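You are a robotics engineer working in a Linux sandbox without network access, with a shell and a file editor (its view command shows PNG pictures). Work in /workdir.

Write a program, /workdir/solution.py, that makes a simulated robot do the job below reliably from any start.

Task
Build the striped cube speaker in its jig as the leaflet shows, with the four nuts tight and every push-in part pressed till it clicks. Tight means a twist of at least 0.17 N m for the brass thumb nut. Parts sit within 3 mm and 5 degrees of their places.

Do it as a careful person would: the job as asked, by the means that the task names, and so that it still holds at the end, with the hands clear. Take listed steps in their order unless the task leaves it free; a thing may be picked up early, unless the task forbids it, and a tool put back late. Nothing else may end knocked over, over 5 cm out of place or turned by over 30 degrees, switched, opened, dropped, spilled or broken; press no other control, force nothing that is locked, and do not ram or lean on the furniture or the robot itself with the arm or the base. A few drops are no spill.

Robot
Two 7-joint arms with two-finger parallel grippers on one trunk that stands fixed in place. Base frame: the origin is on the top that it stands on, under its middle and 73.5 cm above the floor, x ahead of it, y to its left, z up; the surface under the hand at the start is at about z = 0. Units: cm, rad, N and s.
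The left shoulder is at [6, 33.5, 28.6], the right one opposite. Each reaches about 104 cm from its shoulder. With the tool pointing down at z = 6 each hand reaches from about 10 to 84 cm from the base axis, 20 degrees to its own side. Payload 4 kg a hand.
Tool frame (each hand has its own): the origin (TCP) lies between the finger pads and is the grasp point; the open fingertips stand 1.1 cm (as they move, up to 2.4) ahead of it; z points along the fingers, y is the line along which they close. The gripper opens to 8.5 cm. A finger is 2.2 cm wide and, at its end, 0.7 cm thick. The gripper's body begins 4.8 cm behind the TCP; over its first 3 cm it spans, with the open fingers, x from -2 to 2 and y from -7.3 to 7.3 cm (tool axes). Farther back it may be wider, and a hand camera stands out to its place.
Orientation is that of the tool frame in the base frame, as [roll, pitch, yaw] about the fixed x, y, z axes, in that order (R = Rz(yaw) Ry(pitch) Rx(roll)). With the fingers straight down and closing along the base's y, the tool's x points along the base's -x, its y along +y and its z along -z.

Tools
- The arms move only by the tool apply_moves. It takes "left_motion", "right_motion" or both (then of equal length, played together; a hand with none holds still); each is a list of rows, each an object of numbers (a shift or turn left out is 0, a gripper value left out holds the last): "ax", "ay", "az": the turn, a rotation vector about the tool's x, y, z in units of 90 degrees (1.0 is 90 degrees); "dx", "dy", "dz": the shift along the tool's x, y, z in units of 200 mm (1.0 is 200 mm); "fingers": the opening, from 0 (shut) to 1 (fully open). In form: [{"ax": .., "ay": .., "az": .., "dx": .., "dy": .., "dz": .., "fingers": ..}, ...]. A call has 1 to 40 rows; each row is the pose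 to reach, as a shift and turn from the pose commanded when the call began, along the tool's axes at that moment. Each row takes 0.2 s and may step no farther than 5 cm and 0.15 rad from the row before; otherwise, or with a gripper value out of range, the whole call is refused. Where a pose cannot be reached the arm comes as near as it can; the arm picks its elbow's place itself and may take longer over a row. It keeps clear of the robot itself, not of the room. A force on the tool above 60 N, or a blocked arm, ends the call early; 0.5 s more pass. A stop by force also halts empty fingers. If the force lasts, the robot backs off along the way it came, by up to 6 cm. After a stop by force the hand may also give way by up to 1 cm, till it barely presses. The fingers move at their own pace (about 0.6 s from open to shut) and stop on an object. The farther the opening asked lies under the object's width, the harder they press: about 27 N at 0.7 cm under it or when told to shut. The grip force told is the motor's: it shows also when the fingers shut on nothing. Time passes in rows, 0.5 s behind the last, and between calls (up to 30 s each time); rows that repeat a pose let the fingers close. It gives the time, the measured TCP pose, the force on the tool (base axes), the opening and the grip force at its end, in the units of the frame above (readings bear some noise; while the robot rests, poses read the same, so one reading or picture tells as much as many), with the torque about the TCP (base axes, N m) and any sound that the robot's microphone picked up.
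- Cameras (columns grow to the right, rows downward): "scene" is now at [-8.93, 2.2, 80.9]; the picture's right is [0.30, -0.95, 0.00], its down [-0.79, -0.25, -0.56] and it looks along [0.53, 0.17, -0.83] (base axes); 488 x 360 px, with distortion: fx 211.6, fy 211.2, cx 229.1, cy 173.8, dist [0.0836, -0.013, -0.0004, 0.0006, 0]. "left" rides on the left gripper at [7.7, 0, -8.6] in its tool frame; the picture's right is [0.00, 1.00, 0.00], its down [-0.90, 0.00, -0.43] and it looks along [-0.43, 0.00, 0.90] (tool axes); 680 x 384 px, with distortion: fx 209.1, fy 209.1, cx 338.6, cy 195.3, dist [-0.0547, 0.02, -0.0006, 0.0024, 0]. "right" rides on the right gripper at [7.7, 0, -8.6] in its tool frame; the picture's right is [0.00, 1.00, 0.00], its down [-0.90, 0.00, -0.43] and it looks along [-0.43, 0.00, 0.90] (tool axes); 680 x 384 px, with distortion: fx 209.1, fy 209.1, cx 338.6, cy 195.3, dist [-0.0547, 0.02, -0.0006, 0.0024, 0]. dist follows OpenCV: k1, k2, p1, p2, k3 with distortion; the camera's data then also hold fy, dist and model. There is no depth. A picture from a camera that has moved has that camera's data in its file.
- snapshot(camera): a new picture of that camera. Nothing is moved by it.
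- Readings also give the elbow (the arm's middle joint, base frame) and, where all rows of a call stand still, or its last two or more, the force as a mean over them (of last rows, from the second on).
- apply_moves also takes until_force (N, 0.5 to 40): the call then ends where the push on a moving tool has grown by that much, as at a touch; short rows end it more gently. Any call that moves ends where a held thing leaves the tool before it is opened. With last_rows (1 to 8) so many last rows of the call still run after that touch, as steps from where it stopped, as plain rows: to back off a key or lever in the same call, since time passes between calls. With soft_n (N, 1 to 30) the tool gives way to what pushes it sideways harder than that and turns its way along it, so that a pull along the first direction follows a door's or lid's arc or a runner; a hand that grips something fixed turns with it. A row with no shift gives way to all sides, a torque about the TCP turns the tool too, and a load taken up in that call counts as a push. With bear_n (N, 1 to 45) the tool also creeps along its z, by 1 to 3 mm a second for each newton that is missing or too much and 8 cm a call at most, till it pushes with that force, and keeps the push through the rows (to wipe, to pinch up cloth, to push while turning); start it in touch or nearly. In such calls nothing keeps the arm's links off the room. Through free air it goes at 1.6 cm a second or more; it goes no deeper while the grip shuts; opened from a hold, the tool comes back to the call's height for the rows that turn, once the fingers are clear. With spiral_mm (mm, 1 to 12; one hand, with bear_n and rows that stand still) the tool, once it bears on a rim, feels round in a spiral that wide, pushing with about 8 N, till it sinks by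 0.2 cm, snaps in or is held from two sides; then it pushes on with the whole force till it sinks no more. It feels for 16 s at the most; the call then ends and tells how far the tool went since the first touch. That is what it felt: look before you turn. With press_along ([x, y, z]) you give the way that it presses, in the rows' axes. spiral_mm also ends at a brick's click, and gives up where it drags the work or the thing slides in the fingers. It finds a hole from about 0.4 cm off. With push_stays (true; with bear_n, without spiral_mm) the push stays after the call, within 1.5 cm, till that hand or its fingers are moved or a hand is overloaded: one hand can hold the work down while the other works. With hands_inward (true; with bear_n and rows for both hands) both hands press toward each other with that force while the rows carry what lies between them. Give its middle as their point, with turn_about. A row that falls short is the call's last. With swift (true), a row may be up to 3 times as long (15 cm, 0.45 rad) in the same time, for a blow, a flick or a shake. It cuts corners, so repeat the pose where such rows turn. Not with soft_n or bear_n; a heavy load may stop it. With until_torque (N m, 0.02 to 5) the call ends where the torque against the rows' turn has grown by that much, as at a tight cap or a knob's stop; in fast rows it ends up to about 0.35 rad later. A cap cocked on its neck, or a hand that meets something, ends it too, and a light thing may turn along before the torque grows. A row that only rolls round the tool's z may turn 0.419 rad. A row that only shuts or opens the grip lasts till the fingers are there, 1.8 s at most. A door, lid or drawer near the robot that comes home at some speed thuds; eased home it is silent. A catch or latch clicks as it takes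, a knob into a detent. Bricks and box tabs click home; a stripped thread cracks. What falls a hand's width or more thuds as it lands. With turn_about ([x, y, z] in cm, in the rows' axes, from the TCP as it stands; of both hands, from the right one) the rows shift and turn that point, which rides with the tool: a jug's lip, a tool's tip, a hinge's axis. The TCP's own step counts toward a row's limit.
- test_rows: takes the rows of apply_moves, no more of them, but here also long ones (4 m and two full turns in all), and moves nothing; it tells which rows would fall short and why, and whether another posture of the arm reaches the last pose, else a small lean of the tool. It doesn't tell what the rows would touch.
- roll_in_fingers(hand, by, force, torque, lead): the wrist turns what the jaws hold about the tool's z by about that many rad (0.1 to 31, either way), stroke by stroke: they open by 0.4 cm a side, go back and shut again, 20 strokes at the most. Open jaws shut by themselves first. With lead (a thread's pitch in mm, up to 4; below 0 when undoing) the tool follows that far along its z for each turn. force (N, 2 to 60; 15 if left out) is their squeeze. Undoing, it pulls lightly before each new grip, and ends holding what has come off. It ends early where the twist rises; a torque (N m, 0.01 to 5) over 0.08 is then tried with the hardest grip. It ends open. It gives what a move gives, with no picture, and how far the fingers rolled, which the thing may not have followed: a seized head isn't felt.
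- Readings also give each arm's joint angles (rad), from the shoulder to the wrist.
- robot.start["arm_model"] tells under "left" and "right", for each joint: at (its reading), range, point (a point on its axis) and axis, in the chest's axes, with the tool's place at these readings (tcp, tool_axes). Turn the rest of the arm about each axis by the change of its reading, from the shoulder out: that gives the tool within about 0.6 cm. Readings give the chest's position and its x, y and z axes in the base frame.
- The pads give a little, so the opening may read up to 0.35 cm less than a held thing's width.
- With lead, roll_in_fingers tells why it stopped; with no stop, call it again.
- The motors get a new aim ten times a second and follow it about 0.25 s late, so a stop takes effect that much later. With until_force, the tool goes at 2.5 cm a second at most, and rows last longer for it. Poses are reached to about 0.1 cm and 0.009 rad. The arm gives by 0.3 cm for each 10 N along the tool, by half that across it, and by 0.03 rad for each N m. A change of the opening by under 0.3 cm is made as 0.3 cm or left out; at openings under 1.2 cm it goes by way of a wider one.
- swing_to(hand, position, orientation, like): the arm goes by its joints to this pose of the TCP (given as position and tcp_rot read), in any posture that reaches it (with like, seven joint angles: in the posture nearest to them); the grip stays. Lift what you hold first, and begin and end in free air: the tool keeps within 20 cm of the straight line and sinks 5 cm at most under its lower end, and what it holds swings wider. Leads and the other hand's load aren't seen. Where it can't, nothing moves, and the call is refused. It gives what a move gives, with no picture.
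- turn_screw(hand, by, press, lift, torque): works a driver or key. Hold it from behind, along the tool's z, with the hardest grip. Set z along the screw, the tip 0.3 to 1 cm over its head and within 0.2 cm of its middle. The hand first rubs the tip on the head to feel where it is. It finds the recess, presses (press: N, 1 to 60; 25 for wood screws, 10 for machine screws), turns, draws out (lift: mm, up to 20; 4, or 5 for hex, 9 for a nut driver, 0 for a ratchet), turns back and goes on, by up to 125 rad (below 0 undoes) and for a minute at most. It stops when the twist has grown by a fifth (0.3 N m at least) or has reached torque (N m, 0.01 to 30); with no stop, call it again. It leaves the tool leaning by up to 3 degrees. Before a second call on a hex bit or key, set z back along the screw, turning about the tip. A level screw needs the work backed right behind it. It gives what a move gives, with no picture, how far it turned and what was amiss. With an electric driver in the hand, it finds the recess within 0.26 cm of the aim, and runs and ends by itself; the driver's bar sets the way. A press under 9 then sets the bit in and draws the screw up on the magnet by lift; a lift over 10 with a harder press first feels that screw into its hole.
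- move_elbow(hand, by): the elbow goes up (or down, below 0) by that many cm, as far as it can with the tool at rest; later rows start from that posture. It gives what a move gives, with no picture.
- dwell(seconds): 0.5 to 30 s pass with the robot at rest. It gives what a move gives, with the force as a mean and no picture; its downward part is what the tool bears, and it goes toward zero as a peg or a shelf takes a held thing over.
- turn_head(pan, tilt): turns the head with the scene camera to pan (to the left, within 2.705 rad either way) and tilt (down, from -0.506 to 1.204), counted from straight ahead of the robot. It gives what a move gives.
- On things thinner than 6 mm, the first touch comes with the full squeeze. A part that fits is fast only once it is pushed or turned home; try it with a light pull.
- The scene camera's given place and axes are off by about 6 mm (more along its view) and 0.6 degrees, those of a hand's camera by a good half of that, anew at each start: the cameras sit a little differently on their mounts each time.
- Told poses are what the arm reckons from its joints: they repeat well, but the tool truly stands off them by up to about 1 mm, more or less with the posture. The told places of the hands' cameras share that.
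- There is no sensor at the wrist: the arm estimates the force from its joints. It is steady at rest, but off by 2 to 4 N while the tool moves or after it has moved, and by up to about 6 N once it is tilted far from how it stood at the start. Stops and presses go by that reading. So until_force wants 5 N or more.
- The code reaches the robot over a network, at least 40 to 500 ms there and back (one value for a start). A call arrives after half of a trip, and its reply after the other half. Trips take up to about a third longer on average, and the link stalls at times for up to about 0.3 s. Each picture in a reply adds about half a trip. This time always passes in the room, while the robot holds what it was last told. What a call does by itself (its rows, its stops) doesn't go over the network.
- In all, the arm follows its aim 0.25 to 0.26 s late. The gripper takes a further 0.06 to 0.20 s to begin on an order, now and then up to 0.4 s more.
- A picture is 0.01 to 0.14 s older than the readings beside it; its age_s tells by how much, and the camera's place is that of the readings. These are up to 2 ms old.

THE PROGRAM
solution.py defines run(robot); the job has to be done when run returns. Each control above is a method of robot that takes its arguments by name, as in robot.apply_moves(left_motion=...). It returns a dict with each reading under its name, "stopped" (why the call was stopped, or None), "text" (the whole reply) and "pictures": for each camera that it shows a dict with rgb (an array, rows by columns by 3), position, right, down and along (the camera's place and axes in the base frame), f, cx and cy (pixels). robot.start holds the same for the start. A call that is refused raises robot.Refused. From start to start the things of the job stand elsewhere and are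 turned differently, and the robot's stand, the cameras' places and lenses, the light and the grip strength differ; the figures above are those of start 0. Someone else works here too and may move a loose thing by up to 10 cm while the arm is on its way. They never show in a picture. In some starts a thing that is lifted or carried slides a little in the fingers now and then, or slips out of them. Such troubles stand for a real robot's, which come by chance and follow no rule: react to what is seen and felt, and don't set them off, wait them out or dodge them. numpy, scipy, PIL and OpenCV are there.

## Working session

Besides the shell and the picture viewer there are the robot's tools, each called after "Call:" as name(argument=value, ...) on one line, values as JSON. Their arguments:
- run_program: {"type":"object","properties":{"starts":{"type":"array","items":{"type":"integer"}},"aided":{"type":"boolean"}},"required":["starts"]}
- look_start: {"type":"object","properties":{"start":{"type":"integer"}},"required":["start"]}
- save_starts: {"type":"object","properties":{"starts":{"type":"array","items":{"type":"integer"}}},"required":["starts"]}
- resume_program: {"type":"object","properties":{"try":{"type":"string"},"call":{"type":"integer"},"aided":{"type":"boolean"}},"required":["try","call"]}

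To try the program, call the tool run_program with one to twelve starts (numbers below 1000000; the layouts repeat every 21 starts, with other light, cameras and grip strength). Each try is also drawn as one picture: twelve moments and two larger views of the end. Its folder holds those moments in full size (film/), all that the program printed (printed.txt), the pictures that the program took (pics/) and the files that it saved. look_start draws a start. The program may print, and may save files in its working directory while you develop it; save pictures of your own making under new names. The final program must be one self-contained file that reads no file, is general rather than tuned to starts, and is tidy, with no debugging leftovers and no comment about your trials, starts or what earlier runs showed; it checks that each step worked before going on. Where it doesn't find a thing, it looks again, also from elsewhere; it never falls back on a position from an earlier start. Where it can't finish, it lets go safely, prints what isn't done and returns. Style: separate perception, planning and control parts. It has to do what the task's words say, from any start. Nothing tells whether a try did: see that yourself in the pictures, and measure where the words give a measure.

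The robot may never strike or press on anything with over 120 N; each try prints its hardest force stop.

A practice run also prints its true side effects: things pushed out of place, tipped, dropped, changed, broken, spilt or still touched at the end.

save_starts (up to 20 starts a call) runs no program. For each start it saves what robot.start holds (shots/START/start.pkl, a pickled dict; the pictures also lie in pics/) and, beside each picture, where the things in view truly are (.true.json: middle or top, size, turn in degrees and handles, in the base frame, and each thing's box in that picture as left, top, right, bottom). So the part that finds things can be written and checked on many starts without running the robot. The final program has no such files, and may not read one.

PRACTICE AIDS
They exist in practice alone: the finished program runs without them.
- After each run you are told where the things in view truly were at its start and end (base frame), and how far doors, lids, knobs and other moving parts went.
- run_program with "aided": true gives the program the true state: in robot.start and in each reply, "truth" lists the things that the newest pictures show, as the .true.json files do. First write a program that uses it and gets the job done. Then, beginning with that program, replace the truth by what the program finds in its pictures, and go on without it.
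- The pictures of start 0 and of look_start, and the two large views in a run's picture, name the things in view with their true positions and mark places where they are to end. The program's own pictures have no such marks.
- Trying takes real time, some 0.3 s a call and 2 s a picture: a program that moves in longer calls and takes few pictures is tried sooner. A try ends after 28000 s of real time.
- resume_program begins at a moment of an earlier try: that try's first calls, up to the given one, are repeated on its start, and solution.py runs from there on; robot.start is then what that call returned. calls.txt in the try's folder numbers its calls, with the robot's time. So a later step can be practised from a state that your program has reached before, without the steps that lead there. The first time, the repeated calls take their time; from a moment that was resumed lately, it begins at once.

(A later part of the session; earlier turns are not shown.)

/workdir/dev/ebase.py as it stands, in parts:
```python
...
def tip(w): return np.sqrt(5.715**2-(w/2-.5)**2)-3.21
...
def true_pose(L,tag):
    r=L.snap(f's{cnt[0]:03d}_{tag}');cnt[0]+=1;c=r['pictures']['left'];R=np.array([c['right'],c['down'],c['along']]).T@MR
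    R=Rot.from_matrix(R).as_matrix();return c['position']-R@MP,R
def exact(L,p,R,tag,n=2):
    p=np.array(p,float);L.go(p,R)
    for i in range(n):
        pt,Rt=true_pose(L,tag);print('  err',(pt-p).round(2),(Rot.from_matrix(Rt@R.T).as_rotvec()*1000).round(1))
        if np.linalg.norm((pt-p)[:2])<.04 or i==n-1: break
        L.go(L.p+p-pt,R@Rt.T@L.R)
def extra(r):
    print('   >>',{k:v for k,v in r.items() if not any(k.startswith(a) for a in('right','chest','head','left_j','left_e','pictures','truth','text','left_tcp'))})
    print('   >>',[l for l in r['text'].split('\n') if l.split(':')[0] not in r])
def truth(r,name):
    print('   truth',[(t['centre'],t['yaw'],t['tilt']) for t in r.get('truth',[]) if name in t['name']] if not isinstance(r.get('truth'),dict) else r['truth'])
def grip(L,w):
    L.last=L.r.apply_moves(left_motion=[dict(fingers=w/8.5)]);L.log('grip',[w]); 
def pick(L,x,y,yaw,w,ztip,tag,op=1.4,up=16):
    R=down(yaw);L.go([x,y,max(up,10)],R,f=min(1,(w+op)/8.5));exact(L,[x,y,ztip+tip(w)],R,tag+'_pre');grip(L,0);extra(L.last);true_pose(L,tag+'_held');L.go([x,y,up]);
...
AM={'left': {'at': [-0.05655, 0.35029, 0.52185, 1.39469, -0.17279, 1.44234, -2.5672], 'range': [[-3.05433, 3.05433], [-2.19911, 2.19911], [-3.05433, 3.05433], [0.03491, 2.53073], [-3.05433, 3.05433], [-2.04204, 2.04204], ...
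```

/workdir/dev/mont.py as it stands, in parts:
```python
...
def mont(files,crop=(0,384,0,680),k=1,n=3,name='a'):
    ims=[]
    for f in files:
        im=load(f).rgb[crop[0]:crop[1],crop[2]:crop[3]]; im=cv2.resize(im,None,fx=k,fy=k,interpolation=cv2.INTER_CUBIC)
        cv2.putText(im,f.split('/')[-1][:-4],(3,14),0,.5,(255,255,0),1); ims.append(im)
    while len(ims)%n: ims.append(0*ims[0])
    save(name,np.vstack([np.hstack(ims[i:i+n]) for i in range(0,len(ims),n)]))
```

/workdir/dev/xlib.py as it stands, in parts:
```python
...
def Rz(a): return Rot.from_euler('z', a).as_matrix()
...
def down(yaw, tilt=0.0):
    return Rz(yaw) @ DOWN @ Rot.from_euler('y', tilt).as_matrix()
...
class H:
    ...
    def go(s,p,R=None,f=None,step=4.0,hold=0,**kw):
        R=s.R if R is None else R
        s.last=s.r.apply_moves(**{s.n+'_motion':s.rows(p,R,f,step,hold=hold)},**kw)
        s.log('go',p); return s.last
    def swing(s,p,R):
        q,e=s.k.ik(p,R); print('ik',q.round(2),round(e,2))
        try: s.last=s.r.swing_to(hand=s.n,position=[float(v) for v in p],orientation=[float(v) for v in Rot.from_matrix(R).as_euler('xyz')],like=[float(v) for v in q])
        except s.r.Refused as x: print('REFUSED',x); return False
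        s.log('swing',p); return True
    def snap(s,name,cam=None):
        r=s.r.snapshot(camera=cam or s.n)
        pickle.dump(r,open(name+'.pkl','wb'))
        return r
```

```bash
cd /workdir; cat dev/pp.py; python3 dev/pp.py runs/007_start0/printed.txt | head -150; ls runs/007_start0
```

```text
import sys,re
for l in open(sys.argv[1]):
    l=l.rstrip()
    if l.strip()=='>> []': continue
    l=re.sub(r"'stopped':.*?'time'","'time'",l);l=re.sub(r"'left_position': \[.*?\], 'left_contact_force': \[.*?\], ","",l)
    l=re.sub(r'"left joints allow.*?\]','',l);l=re.sub(r"'left_opening'.*?force': [\d.]+,",'',l)
    l=re.sub(r"\] (None|stopped.*?) \[[-\d., ]*\] F",lambda m:'] '+('' if m[1]=='None' else 'STOP')+' F',l)
    print(l.replace('; the commanded pose is now the measured one',''))
dict_keys(['stopped', 'text', 'time', 'left_position', 'left_tcp_rot', 'left_contact_force', 'left_torque', 'left_opening', 'left_grasp_force', 'left_joint angles', 'left_elbow', 'right_position', 'right_tcp_rot', 'right_contact_force', 'right_torque', 'right_opening', 'right_grasp_force', 'right_joint angles', 'right_elbow', )
ik [ 0.41  0.6   0.    1.37 -0.    1.17 -1.98] 0.01
swing [54.4 12.  20. ] -> [54.39 12.02 19.97] [3.141, 0.003, 1.572]  F [-0.7, 0.5, 0.5] w 3.52 0.1 151.6
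go [54.35 12.    7.2 ] -> [54.34 12.04  7.22] [3.141, 0.003, 1.572]  F [0.3, 0.1, 1.2] w 0.0 21.1 153.5
press [0] -> [54.38 11.97  5.68] [3.141, 0.003, 1.572]  F [-3.6, 0.6, 10.1] w 0.0 17.1 155.8
   >> {'time': 155.8, 'left_mean force': [-1.46, 0.03, 4.6], 'left_torque': [0.15, -0.1, 0.0],  }
press [0] -> [54.37 11.96  5.67] [3.138, 0.005, 1.573]  F [-2.8, -0.1, 12.9] w 0.0 16.7 158.1
   >> {'time': 158.1, 'left_mean force': [-3.36, 0.25, 13.24], 'left_torque': [0.2, -0.01, -0.04],  }
press [0] -> [54.39 11.98  5.55] [3.14, 0.004, 1.573]  F [-5.0, 0.2, 18.7] w 0.0 16.9 160.4
   >> {'time': 160.4, 'left_mean force': [-4.23, 0.43, 17.56], 'left_torque': [0.25, 0.13, -0.09],  , 'heard': 'snap'}
press [0] -> [54.41 11.98  5.55] [3.14, 0.004, 1.573]  F [-6.4, 1.1, 24.1] w 0.0 17.2 162.7
   >> {'time': 162.7, 'left_mean force': [-6.48, 1.13, 23.58], 'left_torque': [0.27, 0.23, -0.09],  }
go [54.35 12.   20.  ] -> [54.24 12.02 18.82] [3.14, 0.004, 1.573]  F [0.3, -0.4, -0.4] w 0.0 20.7 164.2
   truth [([54.4, 11.9, 2.1], 180.0, 0)]
go [64.38 12.12 20.  ] -> [64.43 12.18 19.88] [-3.138, -0.007, 1.54]  F [-1.2, -0.7, -0.4] w 0.0 20.7 165.8
go [72.38  9.12 12.  ] -> [72.35  9.01 12.08] [-3.14, -0.007, 1.54]  F [-0.9, -0.6, 0.3] w 2.69 0.0 167.2
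go [72.38  9.12  3.2 ] -> [72.42  9.05  3.25] [-3.14, 0.002, 1.539]  F [-0.3, -0.2, -0.5] w 2.69 0.0 168.5
  err [ 0.   -0.07 -0.03] [-0.9  1.1 -2.1]
go [72.42  9.12  3.28] -> [72.47  9.15  3.19] [-3.142, 0.002, 1.539]  F [-0.2, -0.4, -1.2] w 2.69 0.0 169.7
  err [0.11 0.07 0.01] [-1.3 -0.  -2.4]
grip [0] -> [72.44  9.15  3.23] [-3.14, 0.002, 1.539]  F [1.2, -0.7, -1.5] w 1.28 26.4 171.3
go [71.38  9.12 10.  ] -> [71.29  9.12  9.86] [-3.136, 0.0, 1.539]  F [1.1, 0.6, -1.8] w 1.28 26.9 172.7
go [64.38 11.12 19.  ] -> [64.33 11.08 19.12] [-3.14, 0.002, 1.54]  F [-0.1, -0.6, -0.1] w 1.28 26.9 174.2
go [51.66 12.   19.  ] -> [51.6  11.92 18.99] [3.136, -0.002, 1.576]  F [0.6, 0.0, -1.5] w 1.28 26.8 175.7
go [51.66 12.   16.5 ] -> [51.72 12.04 16.35] [-3.138, 0.004, 1.566]  F [0.0, -0.2, 0.2] w 1.28 26.7 176.6
  err [ 0.05  0.06 -0.13] [-3.9  3.  -5.6]
go [51.67 11.98 16.48] -> [51.71 11.95 16.61] [3.138, 0.002, 1.574]  F [-0.3, 0.1, -1.0] w 1.28 27.1 177.8
  err [ 0.07 -0.04  0.1 ] [-1.4 -4.   3.9]
go [51.64 11.99 16.51] -> [51.61 11.99 16.45] [-3.14, -0.007, 1.574]  F [-0.2, -1.0, -0.6] w 1.28 26.7 179.0
  err [-0.04  0.02 -0.05] [7.1 0.1 3.6]
   truth [([95.4, 29.0, 1.0], 178.0, 0), ([56.9, 11.9, 14.2], -180.0, 0)]
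go [51.66 12.   15.2 ] -> [51.63 12.01 15.21] [-3.14, -0.007, 1.574]  F [0.5, -1.4, 0.8] w 1.28 25.8 180.6
   >> {'time': 180.6, 'left_torque': [0.21, 0.05, -0.04],  }
go [51.66 12.    4.6 ] -> [51.67 11.95  5.  ] [-3.141, -0.007, 1.574] STOP F [-0.6, -0.2, 1.9] w 1.28 27.0 186.1
   >> {'time': 186.1, 'left_torque': [0.18, -0.13, -0.08],  , 'stopped in row 11 (left hand)': "the force on the tool changed by as much as was asked; the commanded pose now lies on the row's line, as far along as the tool got"}
grip [2.25] -> [51.62 11.92  5.02] [-3.14, -0.005, 1.575]  F [-2.0, -1.1, 0.8] w 2.19 0.0 187.6
   >> {'time': 187.6, 'left_mean force': [-1.41, -0.76, 0.99], 'left_torque': [0.18, -0.19, -0.14],  }
go [51.66 12.   20.  ] -> [51.75 12.03 20.07] [3.141, -0.005, 1.575]  F [0.4, 0.1, -1.0] w 2.24 0.0 189.2
   truth [([95.4, 29.0, 1.0], 178.0, 0), ([57.0, 11.9, 2.6], -180.0, 0)]
go [59.24 34.1  20.  ] -> [59.32 34.05 19.96] [-3.136, 0.002, 1.429]  F [0.8, -0.1, -0.1] w 2.24 0.0 192.2
go [67.24 31.1  12.  ] -> [67.25 31.11 11.94] [-3.138, 0.002, 1.424]  F [-0.6, 0.1, -1.3] w 2.64 0.1 194.2
go [67.24 31.1   3.2 ] -> [67.2  31.05  3.2 ] [-3.138, 0.002, 1.424]  F [-0.7, -0.6, -0.1] w 2.64 0.1 196.3
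  err [-0.02  0.01 -0.01] [-1.   2.7 -4.5]
grip [0] -> [67.2  31.06  3.17] [-3.138, 0.002, 1.433]  F [-0.6, -1.0, -0.3] w 1.33 27.6 197.7
go [66.24 31.1  10.  ] -> [66.25 31.08  9.99] [-3.14, 0.002, 1.433] STOP F [0.6, -0.7, -0.3] w 0.0 20.1 199.2
go [59.24 33.1  19.  ] -> [59.22 33.14 19.07] [-3.14, 0.002, 1.433]  F [0.0, -0.7, -1.1] w 0.0 19.9 200.7
go [51.66 12.   19.  ] -> [51.65 11.95 19.01] [3.14, -0.003, 1.572]  F [-0.4, 1.2, -0.5] w 0.0 19.3 202.6
go [51.66 12.   16.5 ] -> [51.61 12.04 16.45] [-3.14, 0.0, 1.572]  F [0.3, -0.6, 0.8] w 0.0 20.1 203.6
  err [ 0.01  0.06 -0.04] [ 0.6 -0.6  0.7]
go [51.6  11.98 16.49] -> [51.66 11.9  16.44] [3.142, 0.0, 1.571]  F [-0.3, 0.4, 0.1] w 0.0 19.4 204.8
  err [ 0.03 -0.04 -0.05] [ 0.8 -0.9  0.7]
go [51.63 11.94 16.49] -> [51.63 12.03 16.54] [3.142, 0.0, 1.571]  F [0.4, -0.3, -0.2] w 0.0 19.7 206.0
  err [-0.01  0.06  0.04] [ 0.4 -0.8  0.4]
   truth [([69.8, 30.6, 1.0], 174.0, 0), ([95.5, 9.7, 1.0], 166.0, 0)]
go [51.66 12.   15.2 ] -> [51.63 11.93 15.13] [-3.14, 0.0, 1.571]  F [-0.9, 0.4, 2.2] w 0.0 19.6 207.6
   >> {'time': 207.6, 'left_torque': [-0.14, -0.02, -0.03],  }
go [51.66 12.    6.5 ] -> [51.64 11.99  6.48] [-3.14, 0.0, 1.571]  F [-0.4, 0.5, 0.9] w 0.0 20.2 212.0
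   >> {'time': 212.0, 'left_torque': [0.07, -0.02, -0.16],  }
grip [2.25] -> [51.64 11.94  6.56] [-3.136, 0.002, 1.571]  F [-0.1, 0.3, -0.7] w 2.28 0.0 213.8
   >> {'time': 213.8, 'left_mean force': [-0.15, 0.16, -0.1], 'left_torque': [-0.05, -0.12, -0.09],  }
go [51.66 12.   20.  ] -> [51.67 12.08 19.93] [-3.136, 0.002, 1.571]  F [1.2, -1.2, -1.3] w 2.28 0.0 216.1
   truth [([69.8, 30.6, 1.0], 174.0, 0), ([95.5, 9.7, 1.0], 166.0, 0)]
a.pkl
calls.txt
film
film.png
pics
printed.txt
r1_after.pkl
r2_after.pkl
s000_r1_pre.pkl
s001_r1_pre.pkl
s002_r1_held.pkl
s003_r1_hover.pkl
s004_r1_hover.pkl
s005_r1_hover.pkl
s006_r1_on.pkl
s007_r1_down.pkl
s008_r2_pre.pkl
s009_r2_held.pkl
s010_r2_hover.pkl
s011_r2_hover.pkl
s012_r2_hover.pkl
s013_r2_on.pkl
s014_r2_down.pkl
solution.py
```

```bash
cd /workdir; cat dev/mont.py dev/cam.py dev/ba.py; cat runs/007_start0/calls.txt | tail -50 | cut -c1-200
```

```text
from cam import *
import sys,glob
def mont(files,crop=(0,384,0,680),k=1,n=3,name='a'):
    ims=[]
    for f in files:
        im=load(f).rgb[crop[0]:crop[1],crop[2]:crop[3]]; im=cv2.resize(im,None,fx=k,fy=k,interpolation=cv2.INTER_CUBIC)
        cv2.putText(im,f.split('/')[-1][:-4],(3,14),0,.5,(255,255,0),1); ims.append(im)
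    while len(ims)%n: ims.append(0*ims[0])
    save(name,np.vstack([np.hstack(ims[i:i+n]) for i in range(0,len(ims),n)]))
import numpy as np, cv2, pickle, json
class Cam:
    def __init__(s,p):
        s.rgb=p.get('rgb'); s.c=np.array(p['position'],float)
        R=np.array([p['right'],p['down'],p['along']],float); U,_,V=np.linalg.svd(R); s.R=U@V
        s.K=np.array([[p['f'],0,p['cx']],[0,p['fy'],p['cy']],[0,0,1]]); s.d=np.array(p['dist'],float)
    def proj(s,P):
        P=np.asarray(P,float); q=(P.reshape(-1,3)-s.c)@s.R.T
        z=np.maximum(q[:,2],1e-3); x=q[:,0]/z; y=q[:,1]/z; r2=x*x+y*y; k1,k2,p1,p2,k3=s.d
        g=1+k1*r2+k2*r2*r2+k3*r2**3
        u=x*g+2*p1*x*y+p2*(r2+2*x*x); v=y*g+p1*(r2+2*y*y)+2*p2*x*y
        o=np.stack([u*s.K[0,0]+s.K[0,2],v*s.K[1,1]+s.K[1,2]],-1); o[r2>5]=-1000
        return o.reshape(P.shape[:-1]+(2,))
    def ray(s,uv):
        n=cv2.undistortPointsIter(np.asarray(uv,float).reshape(-1,1,2),s.K,s.d,None,None,(3,50,1e-9)).reshape(-1,2)
        d=np.c_[n,np.ones(len(n))]@s.R; return d/np.linalg.norm(d,axis=1,keepdims=True)
    def onz(s,uv,z):
        d=s.ray(uv); return s.c+d*((z-s.c[2])/d[:,2])[:,None]
    def plane(s,o,a,b,na,nb):
        g=np.asarray(o)+np.arange(na)[None,:,None]*np.asarray(a)+np.arange(nb)[:,None,None]*np.asarray(b)
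        m=s.proj(g).astype(np.float32); return cv2.remap(s.rgb,m[...,0],m[...,1],cv2.INTER_CUBIC)
def tri(cams,uvs):
    A=np.zeros((3,3));b=np.zeros(3)
    for c,uv in zip(cams,uvs):
        d=c.ray([uv])[0];M=np.eye(3)-np.outer(d,d);A+=M;b+=M@c.c
    return np.linalg.solve(A,b)
def load(f,cam='left'): return Cam(pickle.load(open(f,'rb'))['pictures'][cam])
def save(n,im,k=1):
    if k!=1: im=cv2.resize(im,None,fx=k,fy=k,interpolation=cv2.INTER_CUBIC)
    cv2.imwrite(f'/workdir/dev/v/{n}.png',im[...,::-1] if im.ndim==3 else im)
def rect(c,x,y,z,h=8,k=0.025,grid=True):
    n=int(2*h/k); im=c.plane([x-h,y+h,z],[k,0,0],[0,-k,0],n,n).copy()
    if grid:
        for i in range(-int(h),int(h)+1):
            t=int((i+h)/k); cv2.line(im,(t,0),(t,10),(255,0,255),1); cv2.line(im,(0,t),(10,t),(255,0,255),1)
            cv2.putText(im,str(i),(t-4,22),0,.35,(255,0,255)); cv2.putText(im,str(-i),(12,t+4),0,.35,(255,0,255))
    return im
from cam import *
from scipy.spatial.transform import Rotation as Rot
from scipy.optimize import least_squares
import copy
np.set_printoptions(suppress=True,linewidth=200,precision=3)
MR=np.array([[0,1,0],[-.9024,0,-.4308],[-.4308,0,.9024]]);MP=np.array([7.7,0,-8.65])
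def corr(c,m):
    c=copy.copy(c); c.c=c.c+m[:3]@c.R; c.R=Rot.from_rotvec(m[3:6]).as_matrix().T@c.R; return c
def box(x,y,z): return np.array([[a,b,c] for a in x for b in y for c in z],float)
def gmask(c0,c,w,mar=4):
    Rt=c0.R.T@MR; pt=c0.c-Rt@MP; h=w/2; tip=np.sqrt(5.715**2-(h-.5)**2)-3.21
    M=np.zeros((384,680),np.uint8)
    for s in (1,-1):
        for B in (box([-1.1,1.1],[h,h+1.25],[tip-3.9,tip]),np.vstack([box([-1.95,1.95],[h-.1,h+3.1],[tip-4.0]),box([-1.95,1.95],[.5,7.4],[-6.5])]),box([-2,2],[0,3.75],[-4.7,-6.5])):
            P=(B*[1,s,1])@Rt.T+pt; q=(P-c.c)@c.R.T; uv=q[:,:2]/q[:,2:]*209+[338.6,195.3]
            cv2.fillConvexPoly(M,cv2.convexHull(np.round(uv).astype(np.int32)),1)
    M[340:]=1
    return cv2.dilate(M,np.ones((2*mar+1,)*2,np.uint8))
def circ(x,y,z,r,n=24):
    a=np.arange(n)*2*np.pi/n; P=np.c_[x+r*np.cos(a),y+r*np.sin(a),np.full(n,z)]; return P,np.c_[-np.sin(a),np.cos(a),0*a]
def seg(a,b,n=12):
    a=np.array(a,float);b=np.array(b,float);t=(np.arange(n)+.5)/n; return a+t[:,None]*(b-a),np.tile((b-a)/np.linalg.norm(b-a),(n,1))
def rectangle(x,y,z,a,b,n=12,cut=0.1):
    return cat([seg([x-a+cut,y+s*b,z],[x+a-cut,y+s*b,z],n) for s in(1,-1)]+[seg([x+s*a,y-b+cut,z],[x+s*a,y+b-cut,z],n) for s in (1,-1)])
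def cat(L): return np.vstack([l[0] for l in L]),np.vstack([l[1] for l in L])
def place(PT,x,y,a):
    R=Rot.from_euler('z',a).as_matrix(); return PT[0]@R.T+[x,y,0],PT[1]@R.T
def search(c,P,T,R,mask,thr=6):
    u=c.proj(P); t=c.proj(P+.01*T)-u; t/=np.linalg.norm(t,axis=1)[:,None]+1e-12; n=np.c_[t[:,1],-t[:,0]]
    s=np.arange(-R-1,R+1.01,.5); g=(u[:,None]+s[None,:,None]*n[:,None]).astype(np.float32)
    pr=cv2.remap(c.rgb.astype(np.float32),g[...,0],g[...,1],cv2.INTER_CUBIC)
    d=np.linalg.norm(pr[:,2:]-pr[:,:-2],axis=2); s=s[1:-1]
    pk=(d[:,1:-1]>=d[:,2:])&(d[:,1:-1]>d[:,:-2]); sc=np.sqrt(d[:,1:-1])*pk*np.exp(-.5*(s[1:-1]/R)**2); k=sc.argmax(1)+1; i=np.arange(len(k))
    a,b,e=d[i,k-1],d[i,k],d[i,k+1]; o=s[k]+.25*(a-e)/np.minimum(a-2*b+e,-1e-6)
    ui=np.round(u).astype(int); ok=(ui[:,0]>5)&(ui[:,0]<674)&(ui[:,1]>5)&(ui[:,1]<378)&(sc.max(1)>0)&(b>thr)
    ok[ok]&=mask[ui[ok,1],ui[ok,0]]==0
    return u+o[:,None]*n,n,ok
def draw(c,P,k=3,col=(255,0,255),im=None):
    if im is None: im=cv2.resize(c.rgb,None,fx=k,fy=k,interpolation=cv2.INTER_CUBIC)
    for u in c.proj(P):
        if np.abs(u).max()<900: cv2.circle(im,tuple(int(round(((v+.5)*k-.5)*16)) for v in u),16,col,-1,cv2.LINE_AA,4)
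    return im
85 160.4 s apply_moves
86 162.7 s apply_moves
87 164.2 s apply_moves
88 164.4 s snapshot
89 165.8 s apply_moves
90 167.2 s apply_moves
91 168.5 s apply_moves
92 168.7 s snapshot
93 169.7 s apply_moves
94 169.9 s snapshot
95 171.3 s apply_moves
96 171.5 s snapshot
97 172.7 s apply_moves
98 174.2 s apply_moves
99 175.7 s apply_moves
100 176.6 s apply_moves
101 176.8 s snapshot
102 177.8 s apply_moves
103 178.0 s snapshot
104 179.0 s apply_moves
105 179.2 s snapshot
106 180.6 s apply_moves
107 180.8 s snapshot
108 186.1 s apply_moves
109 186.3 s snapshot
110 187.6 s apply_moves
111 189.2 s apply_moves
112 189.4 s snapshot
113 192.2 s apply_moves
114 194.2 s apply_moves
115 196.3 s apply_moves
116 196.5 s snapshot
117 197.7 s apply_moves
118 197.9 s snapshot
119 199.2 s apply_moves
120 200.7 s apply_moves
121 202.6 s apply_moves
122 203.6 s apply_moves
123 203.8 s snapshot
124 204.8 s apply_moves
125 205.0 s snapshot
126 206.0 s apply_moves
127 206.2 s snapshot
128 207.6 s apply_moves
129 207.8 s snapshot
130 212.0 s apply_moves
131 212.2 s snapshot
132 213.8 s apply_moves
133 216.1 s apply_moves
134 216.3 s snapshot
```

View /workdir/runs/007_start0/film.png

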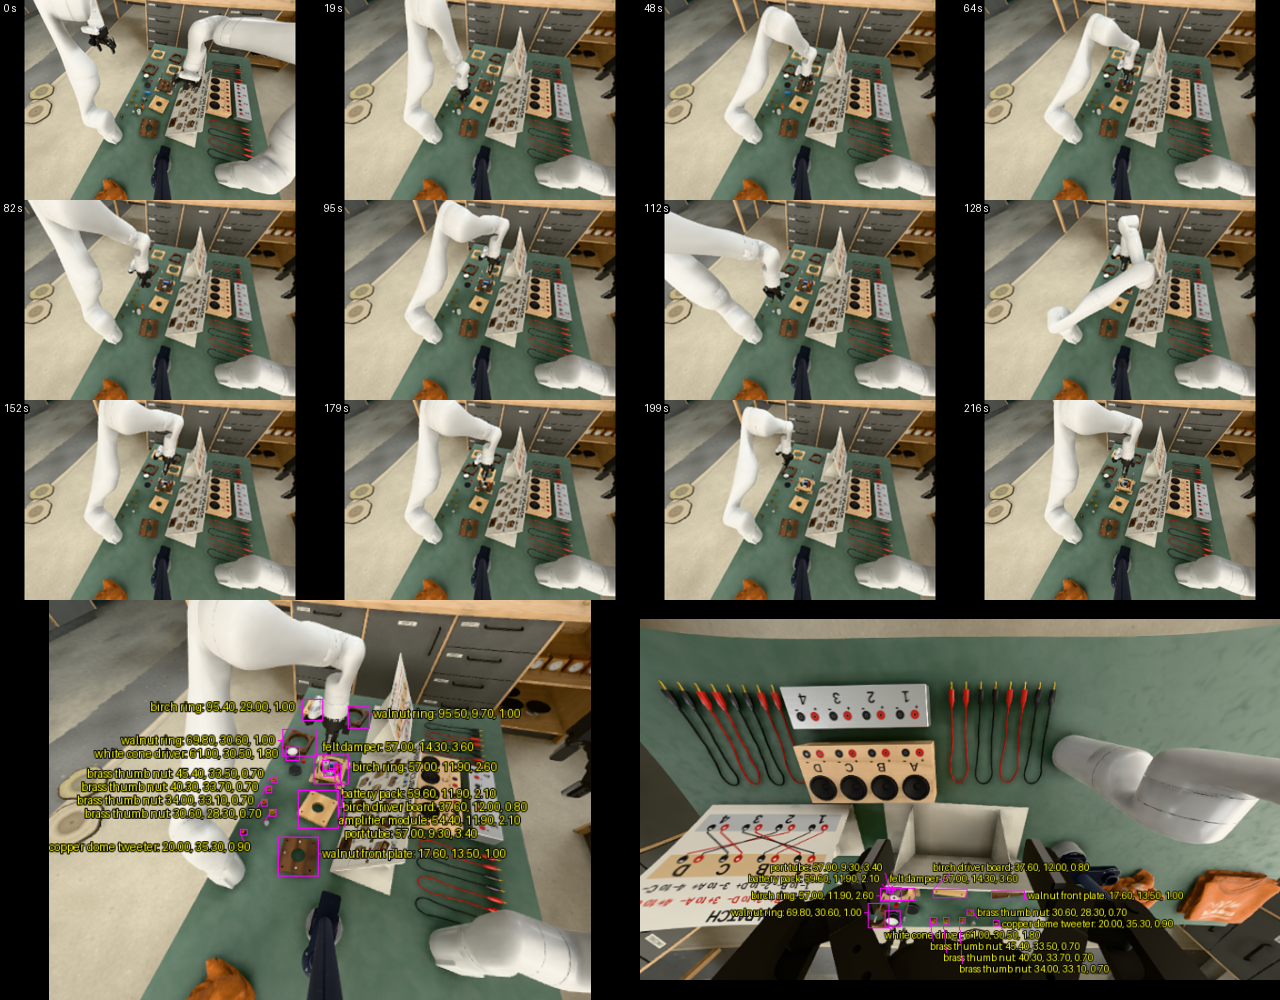

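```bash
cd /workdir/dev; python3 -c "
from mont import *
import glob
f=sorted(glob.glob('../runs/007_start0/s00[2-9]*.pkl'))
f=[x for x in f if any(k in x for k in ('s002','s005','s006','s007','s008','s009'))]
mont(f,n=2)
"
```

```text
(no output)
```

View /workdir/dev/v/a.png

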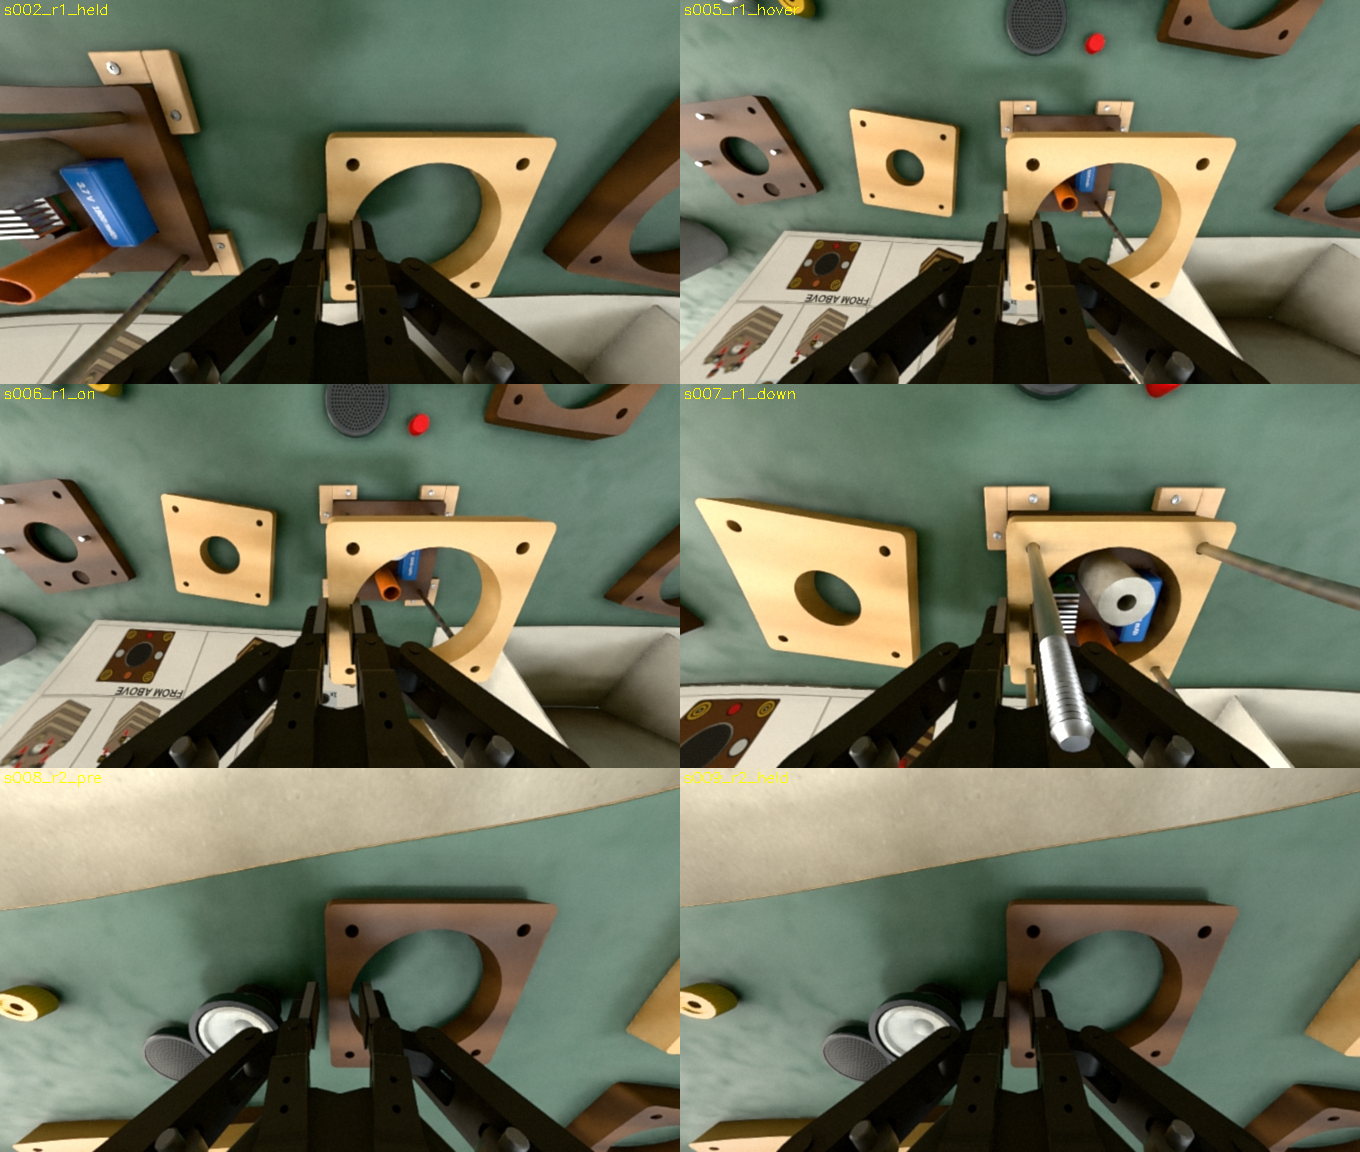

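```bash
cd /workdir; cat > dev/e6.py <<'EOF'
def run(robot):
    robot.start.setdefault('arm_model',AM)
    L=H(robot,'left')
    p0=L.p.copy()
    for depth in (1.2,1.75,1.2):
        p=p0-[0,0,depth-1.2]
        L.go(p);grip(L,0)
        L.go(p+[0,0,1.5],step=.5);extra(L.last);truth(L.snap('t'),'walnut ring')
        L.go(p+[0,0,3],step=.5);extra(L.last);truth(L.snap('t'),'walnut ring')
        L.last=robot.dwell(seconds=5);extra(L.last);truth(L.snap('t'),'walnut ring')
        L.go(p+[0,0,7]);extra(L.last);truth(L.snap('t'),'walnut ring')
        if L.last['left_opening']<1: return
        L.go(p+[0,0,.3]);L.go(p,step=.3);grip(L,2.6);truth(L.snap('t'),'walnut ring')
EOF
cat dev/xlib.py dev/ebase.py dev/e6.py > solution.py
```

```text
(no output)
```

Call:
resume_program(try="007_start0", call=115, aided=true)

```text
start 0: the program ran to its end; ended at 248 s after 42 calls; force stops 0; side effects: none; picture: runs/008_start0/film.png
truly, at the start (base frame, cm): felt damper middle [26.2, 24.1, 2.0], turned -178.0 degrees; birch ring middle [95.4, 29.0, 1.0], turned 178.0 degrees; walnut ring middle [72.5, 30.3, 1.0], turned 172.0 degrees; birch ring middle [77.6, 8.9, 1.0], turned 178.0 degrees; walnut ring middle [95.5, 9.7, 1.0], turned 166.0 degrees; birch driver board middle [37.6, 12.0, 0.8], turned 170.0 degrees; white cone driver middle [61.0, 30.5, 1.8], turned 176.0 degrees; walnut front plate middle [17.6, 13.5, 1.0], turned -171.0 degrees; battery pack middle [45.1, 23.8, 1.1], turned -175.0 degrees; amplifier module middle [38.3, 24.5, 1.1], turned 168.0 degrees; port tube middle [31.0, 23.0, 2.4], turned 175.0 degrees; brass thumb nut middle [45.4, 33.5, 0.7], turned 152.0 degrees; brass thumb nut middle [40.3, 33.7, 0.7], turned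 -179.0 degrees; brass thumb nut middle [34.0, 33.1, 0.7], turned -164.0 degrees; brass thumb nut middle [30.6, 28.3, 0.7], turned -175.0 degrees; copper dome tweeter middle [20.0, 35.3, 0.9], turned -158.0 degrees
truly, at the end (base frame, cm): felt damper middle [57.0, 14.3, 3.6], turned -99.0 degrees; birch ring middle [95.4, 29.0, 1.0], turned 178.0 degrees; walnut ring middle [72.5, 30.3, 1.0], turned 172.0 degrees; birch ring middle [57.0, 11.9, 2.6], turned -180.0 degrees; walnut ring middle [95.5, 9.7, 1.0], turned 166.0 degrees; birch driver board middle [37.6, 12.0, 0.8], turned 170.0 degrees; white cone driver middle [61.0, 30.5, 1.8], turned 176.0 degrees; walnut front plate middle [17.6, 13.5, 1.0], turned -171.0 degrees; battery pack middle [59.6, 11.9, 2.1], turned -180.0 degrees; amplifier module middle [54.4, 11.9, 2.1], turned 180.0 degrees; port tube middle [57.0, 9.3, 3.4], turned -96.0 degrees; brass thumb nut middle [45.4, 33.5, 0.7], turned 152.0 degrees; brass thumb nut middle [40.3, 33.7, 0.7], turned -179.0 degrees; brass thumb nut middle [34.0, 33.1, 0.7], turned -164.0 degrees; brass thumb nut middle [30.6, 28.3, 0.7], turned -175.0 degrees; copper dome tweeter middle [20.0, 35.3, 0.9], turned -158.0 degrees
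58, 0.988, 0.059, 1.176, -0.058, 0.981, -1.426] F [1.7, -0.5, -0.7] w 1.28 26.3 233.2
go [67.22 31.12  4.72] -> [67.28 31.15  4.72] [-3.14, -0.001, 1.431] None [0.058, 0.969, 0.061, 1.162, -0.058, 1.012, -1.424] F [-0.6, -0.4, -3.0] w 1.28 26.9 234.7
   >> {'stopped': None, 'time': 234.7, 'left_position': [67.28, 31.15, 4.72], 'left_contact_force': [-0.6, -0.4, -3.0], 'left_torque': [-0.08, -0.05, -0.11], 'left_opening': 1.28, 'left_grasp_force': 26.9, "left joints allow a turn about the tool's z of": [5.061, -2.094]}
   >> []
   truth [([72.6, 30.3, 2.5], 172.0, 0), ([95.5, 9.7, 1.0], 166.0, 0)]
go [67.22 31.12  6.22] -> [67.19 31.17  6.26] [-3.14, -0.001, 1.431] None [0.058, 0.946, 0.063, 1.157, -0.058, 1.042, -1.424] F [0.6, -0.7, -3.5] w 1.28 26.7 236.7
   >> {'stopped': None, 'time': 236.7, 'left_position': [67.19, 31.17, 6.26], 'left_contact_force': [0.6, -0.7, -3.5], 'left_torque': [-0.01, 0.0, -0.01], 'left_opening': 1.28, 'left_grasp_force': 26.7, "left joints allow a turn about the tool's z of": [5.061, -2.094]}
   >> []
   truth [([72.5, 30.3, 4.1], 172.0, 0), ([95.5, 9.7, 1.0], 166.0, 0)]
   >> {'stopped': None, 'time': 242.7, 'left_position': [67.2, 31.17, 6.25], 'left_contact_force': [0.5, -0.5, -3.3], 'left_mean force': [0.45, -0.57, -3.36], 'left_torque': [-0.02, 0.0, 0.0], 'left_opening': 1.28, 'left_grasp_force': 26.8}
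   >> []
   truth [([72.5, 30.3, 4.0], 172.0, 0), ([95.5, 9.7, 1.0], 166.0, 0)]
go [67.22 31.12 10.22] -> [67.18 31.06 10.17] [-3.14, -0.001, 1.431] None [0.063, 0.899, 0.068, 1.122, -0.058, 1.124, -1.426] F [0.8, -0.2, -1.4] w 1.28 26.8 243.9
   >> {'stopped': None, 'time': 243.9, 'left_position': [67.18, 31.06, 10.17], 'left_contact_force': [0.8, -0.2, -1.4], 'left_torque': [0.02, 0.11, -0.01], 'left_opening': 1.28, 'left_grasp_force': 26.8, "left joints allow a turn about the tool's z of": [5.061, -2.094]}
   >> []
   truth [([72.5, 30.2, 8.0], 172.0, 0), ([95.5, 9.7, 1.0], 166.0, 0)]
go [67.22 31.12  3.52] -> [67.31 31.12  3.62] [3.142, -0.001, 1.431] None [0.063, 0.984, 0.07, 1.169, -0.068, 0.99, -1.417] F [-0.2, -0.9, -0.5] w 1.28 26.7 245.3
go [67.22 31.12  3.22] -> [67.18 31.1   3.16] [3.142, -0.001, 1.431] None [0.063, 0.988, 0.07, 1.178, -0.068, 0.977, -1.417] F [-0.6, -0.6, 1.8] w 1.28 26.9 246.4
grip [2.6] -> [67.17 31.1   3.16] [3.142, -0.001, 1.431] None [0.063, 0.988, 0.07, 1.178, -0.068, 0.977, -1.417] F [0.0, -0.6, 1.8] w 2.64 0.0 247.5
   truth [([72.5, 30.3, 1.0], 172.0, 0), ([95.5, 9.7, 1.0], 166.0, 0)]
```

```bash
cd /workdir; tail -3 runs/008_start0/calls.txt; cat > dev/e7.py <<'EOF'
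J=np.array([56.96,11.95])
def plate(L,x,y,a,side,yaw,rin,h,z,tag,name,depth=1.4,z0=0,drop=0):
    ci=np.sqrt(rin**2-1.1**2);w=6-ci;off=Rz(side)@[(6+ci)/2,0,0]
    g=np.array([x,y,0])+Rz(a)@off
    L.go([g[0]-3,g[1]+1,19],down(yaw+a)); L.go([g[0],g[1],10],f=(w+1.2)/8.5)
    zt=h-depth+tip(w)
    exact(L,[g[0],g[1],z0+zt],down(yaw+a),tag+'_pre');grip(L,0);true_pose(L,tag+'_held');L.go([g[0],g[1],z0+zt+2],step=1);L.go([g[0]-1,g[1],19])
    t=np.r_[J,0]+off
    L.go([t[0],t[1],19],down(yaw));exact(L,[t[0],t[1],13.3+zt],down(yaw),tag+'_hover',3);truth(L.last,name)
    L.go([t[0],t[1],12.0+zt],until_force=7,step=.5);extra(L.last);true_pose(L,tag+'_on')
    L.go([t[0],t[1],z+zt+(drop or -.2)],until_force=8,step=1);extra(L.last);true_pose(L,tag+'_down')
    grip(L,w+.6);extra(L.last);L.go([t[0],t[1],20]);truth(L.snap(tag+'_after'),name)
def fetch(L,x,y,a,tilt,to,tag,name):
    w=1.62;zt=.3+1.1*np.sin(tilt)
    def pose(x,y,a,dz=0):
        R=down(-pi+a,tilt); t=np.array([x,y,zt+dz])+Rz(a)@[1.0,6-w/2,0]; return t-tip(w)*R[:,2],R
    p,R=pose(x,y,a)
    L.swing(p+[-10,0,16],R)
    true_pose(L,tag+'_far')
    L.go(p+[-2,0,4],R,f=(w+1.6)/8.5);true_pose(L,tag+'_near');L.go(p);true_pose(L,tag+'_pre');grip(L,0);true_pose(L,tag+'_held')
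    L.go(p+[0,0,1.5],step=1);truth(L.snap('t'),name)
    p,R=pose(*to,0,1.5);L.go(p,R,step=2);truth(L.snap('t'),name)
    L.go(p-[0,0,1.7],until_force=6,step=.5);grip(L,w+1.2);L.go(L.p+[-3,0,8]);truth(L.snap('t'),name)
def run(robot):
    robot.start.setdefault('arm_model',AM)
    L=H(robot,'left')
    L.go(L.p+[0,0,8])
    plate(L,72.48,30.33,np.radians(-8.15),pi,-pi/2,4.68,1.9,3.5,'r2','walnut ring')
    fetch(L,95.35,29.1,np.radians(-1.5),.8,(77,28.5),'f3','birch ring')
    L.swing([70,29,19],down(-pi/2))
    plate(L,77,28.5,0,pi,-pi/2,4.68,1.9,5.4,'r3','birch ring')
    fetch(L,95.55,9.75,np.radians(-13.7),.9,(77,24),'f4','walnut ring')
    L.swing([70,24,19],down(-pi/2))
    plate(L,77,24,0,pi,-pi/2,4.68,1.9,7.3,'r4','walnut ring')
    plate(L,37.59,12.07,np.radians(-10.3),pi,-pi/2,2.36,1.6,9.2,'b','board',depth=1.2)
    pick(L,61.01,30.56,-pi/2,5.6,2.75,'drv',op=1.6,up=19)
    L.go([J[0],J[1],19]);exact(L,[J[0],J[1],11.2+2.75+tip(5.6)],down(-pi/2),'drv_hover');truth(L.last,'cone')
    L.go([J[0],J[1],7.8+2.75+tip(5.6)],until_force=7,step=.5);extra(L.last);true_pose(L,'drv_down');truth(L.snap('t'),'cone')
EOF
cat dev/xlib.py dev/ebase.py dev/e7.py > solution.py
```

```text
155 246.4 s apply_moves
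156 247.5 s apply_moves
157 247.8 s snapshot
```

Call:
resume_program(try="008_start0", call=156, aided=true)

```text
start 0: the program ran to its end; ended at 404 s after 131 calls; force stops 0; side effects: cs driver is still touched; picture: runs/009_start0/film.png
truly, at the start (base frame, cm): felt damper middle [26.2, 24.1, 2.0], turned -178.0 degrees; birch ring middle [95.4, 29.0, 1.0], turned 178.0 degrees; walnut ring middle [72.5, 30.3, 1.0], turned 172.0 degrees; birch ring middle [77.6, 8.9, 1.0], turned 178.0 degrees; walnut ring middle [95.5, 9.7, 1.0], turned 166.0 degrees; birch driver board middle [37.6, 12.0, 0.8], turned 170.0 degrees; white cone driver middle [61.0, 30.5, 1.8], turned 176.0 degrees; walnut front plate middle [17.6, 13.5, 1.0], turned -171.0 degrees; battery pack middle [45.1, 23.8, 1.1], turned -175.0 degrees; amplifier module middle [38.3, 24.5, 1.1], turned 168.0 degrees; port tube middle [31.0, 23.0, 2.4], turned 175.0 degrees; brass thumb nut middle [45.4, 33.5, 0.7], turned 152.0 degrees; brass thumb nut middle [40.3, 33.7, 0.7], turned -179.0 degrees; brass thumb nut middle [34.0, 33.1, 0.7], turned -164.0 degrees; brass thumb nut middle [30.6, 28.3, 0.7], turned -175.0 degrees; copper dome tweeter middle [20.0, 35.3, 0.9], turned -158.0 degrees
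truly, at the end (base frame, cm): birch ring middle [56.9, 12.0, 6.3], turned 180.0 degrees; walnut ring middle [57.0, 11.9, 4.5], turned -180.0 degrees; birch ring middle [57.0, 11.9, 2.6], turned -180.0 degrees; walnut ring middle [57.1, 12.0, 8.2], turned 180.0 degrees; birch driver board middle [57.0, 11.9, 10.0], turned -180.0 degrees; white cone driver middle [57.0, 12.0, 9.8], turned 176.0 degrees; walnut front plate middle [17.6, 13.5, 1.0], turned -171.0 degrees; brass thumb nut middle [45.4, 33.5, 0.7], turned 152.0 degrees; brass thumb nut middle [40.3, 33.7, 0.7], turned -179.0 degrees; brass thumb nut middle [34.0, 33.1, 0.7], turned -164.0 degrees; brass thumb nut middle [30.6, 28.3, 0.7], turned -175.0 degrees; copper dome tweeter middle [20.0, 35.3, 0.9], turned -158.0 degrees; aluminium knob middle [29.3, 35.3, 0.8], turned 173.0 degrees; aluminium knob middle [25.5, 28.3, 0.8], turned -150.0 degrees; power button middle [59.2, 24.8, 0.7], turned 158.0 degrees; round grille middle [53.3, 26.7, 0.6], turned 179.0 degrees
] None [0.066, 0.665, 0.047, 1.29, -0.035, 1.192, -1.583] F [-0.6, -1.5, 0.1] w 7.24 0.1 391.8
go [61.01 30.56  4.77] -> [61.02 30.69  4.8 ] [3.141, -0.01, 1.578] None [0.08, 0.845, 0.063, 1.449, -0.049, 0.85, -1.585] F [-0.2, 0.2, 0.0] w 7.24 0.0 393.3
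  err [ 0.01  0.16 -0.  ] [10.2 -1.   6.2]
go [61.01 30.53  4.8 ] -> [61.01 30.49  4.8 ] [-3.136, 0.002, 1.567] None [0.072, 0.848, 0.052, 1.442, -0.054, 0.86, -1.571] F [0.3, 0.6, -0.3] w 7.24 0.1 394.5
  err [ 0.04 -0.04  0.04] [-0.9  4.5 -2.6]
grip [0] -> [61.04 30.51  4.82] [-3.136, 0.002, 1.569] None [0.072, 0.846, 0.052, 1.44, -0.054, 0.86, -1.571] F [0.6, 0.4, -0.1] w 5.59 26.9 396.4
   >> {'stopped': None, 'time': 396.4, 'left_position': [61.04, 30.51, 4.82], 'left_contact_force': [0.6, 0.4, -0.1], 'left_mean force': [0.49, 0.41, -0.17], 'left_torque': [-0.19, 0.14, -0.12], 'left_opening': 5.59, 'left_grasp_force': 26.9, "left joints allow a turn about the tool's z of": [5.411, -2.094]}
   >> []
go [61.01 30.56 19.  ] -> [60.87 30.56 18.99] [-3.14, 0.002, 1.567] None [0.068, 0.66, 0.049, 1.297, -0.033, 1.187, -1.585] F [1.9, -0.1, -3.7] w 5.59 26.9 398.2
go [56.96 11.95 19.  ] -> [56.99 11.91 18.94] [-3.14, 0.002, 1.567] None [0.4, 0.667, 0.021, 1.286, -0.016, 1.189, -1.946] F [0.4, 0.6, -2.1] w 5.59 27.2 400.1
go [56.96 11.95 15.97] -> [56.97 11.98 16.07] [-3.141, 0.001, 1.569] None [0.401, 0.693, 0.023, 1.335, -0.019, 1.112, -1.943] F [-0.2, -0.4, -1.9] w 5.59 27.0 400.9
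  err [0.02 0.03 0.08] [-1.3 -0.6 -2.9]
   truth [([57.0, 12.0, 13.1], 176.0, 0)]
go [56.96 11.95 12.57] -> [56.96 11.94 12.81] [-3.14, 0.001, 1.569] stopped in row 7 (left hand): the force on the tool changed by as much as was asked; the commanded pose now lies on the row's line, as far along as the tool got [0.403, 0.733, 0.026, 1.375, -0.023, 1.035, -1.939] F [-0.2, -0.4, 1.0] w 5.59 26.9 403.6
   >> {'stopped': "stopped in row 7 (left hand): the force on the tool changed by as much as was asked; the commanded pose now lies on the row's line, as far along as the tool got", 'time': 403.6, 'left_position': [56.96, 11.94, 12.81], 'left_contact_force': [-0.2, -0.4, 1.0], 'left_torque': [-0.02, 0.01, -0.07], 'left_opening': 5.59, 'left_grasp_force': 26.9, "left joints allow a turn about the tool's z of": [5.76, -1.745], 'stopped in row 7 (left hand)': "the force on the tool changed by as much as was asked; the commanded pose now lies on the row's line, as far along as the tool got"}
   >> []
   truth [([57.0, 12.0, 9.8], 176.0, 0)]
```

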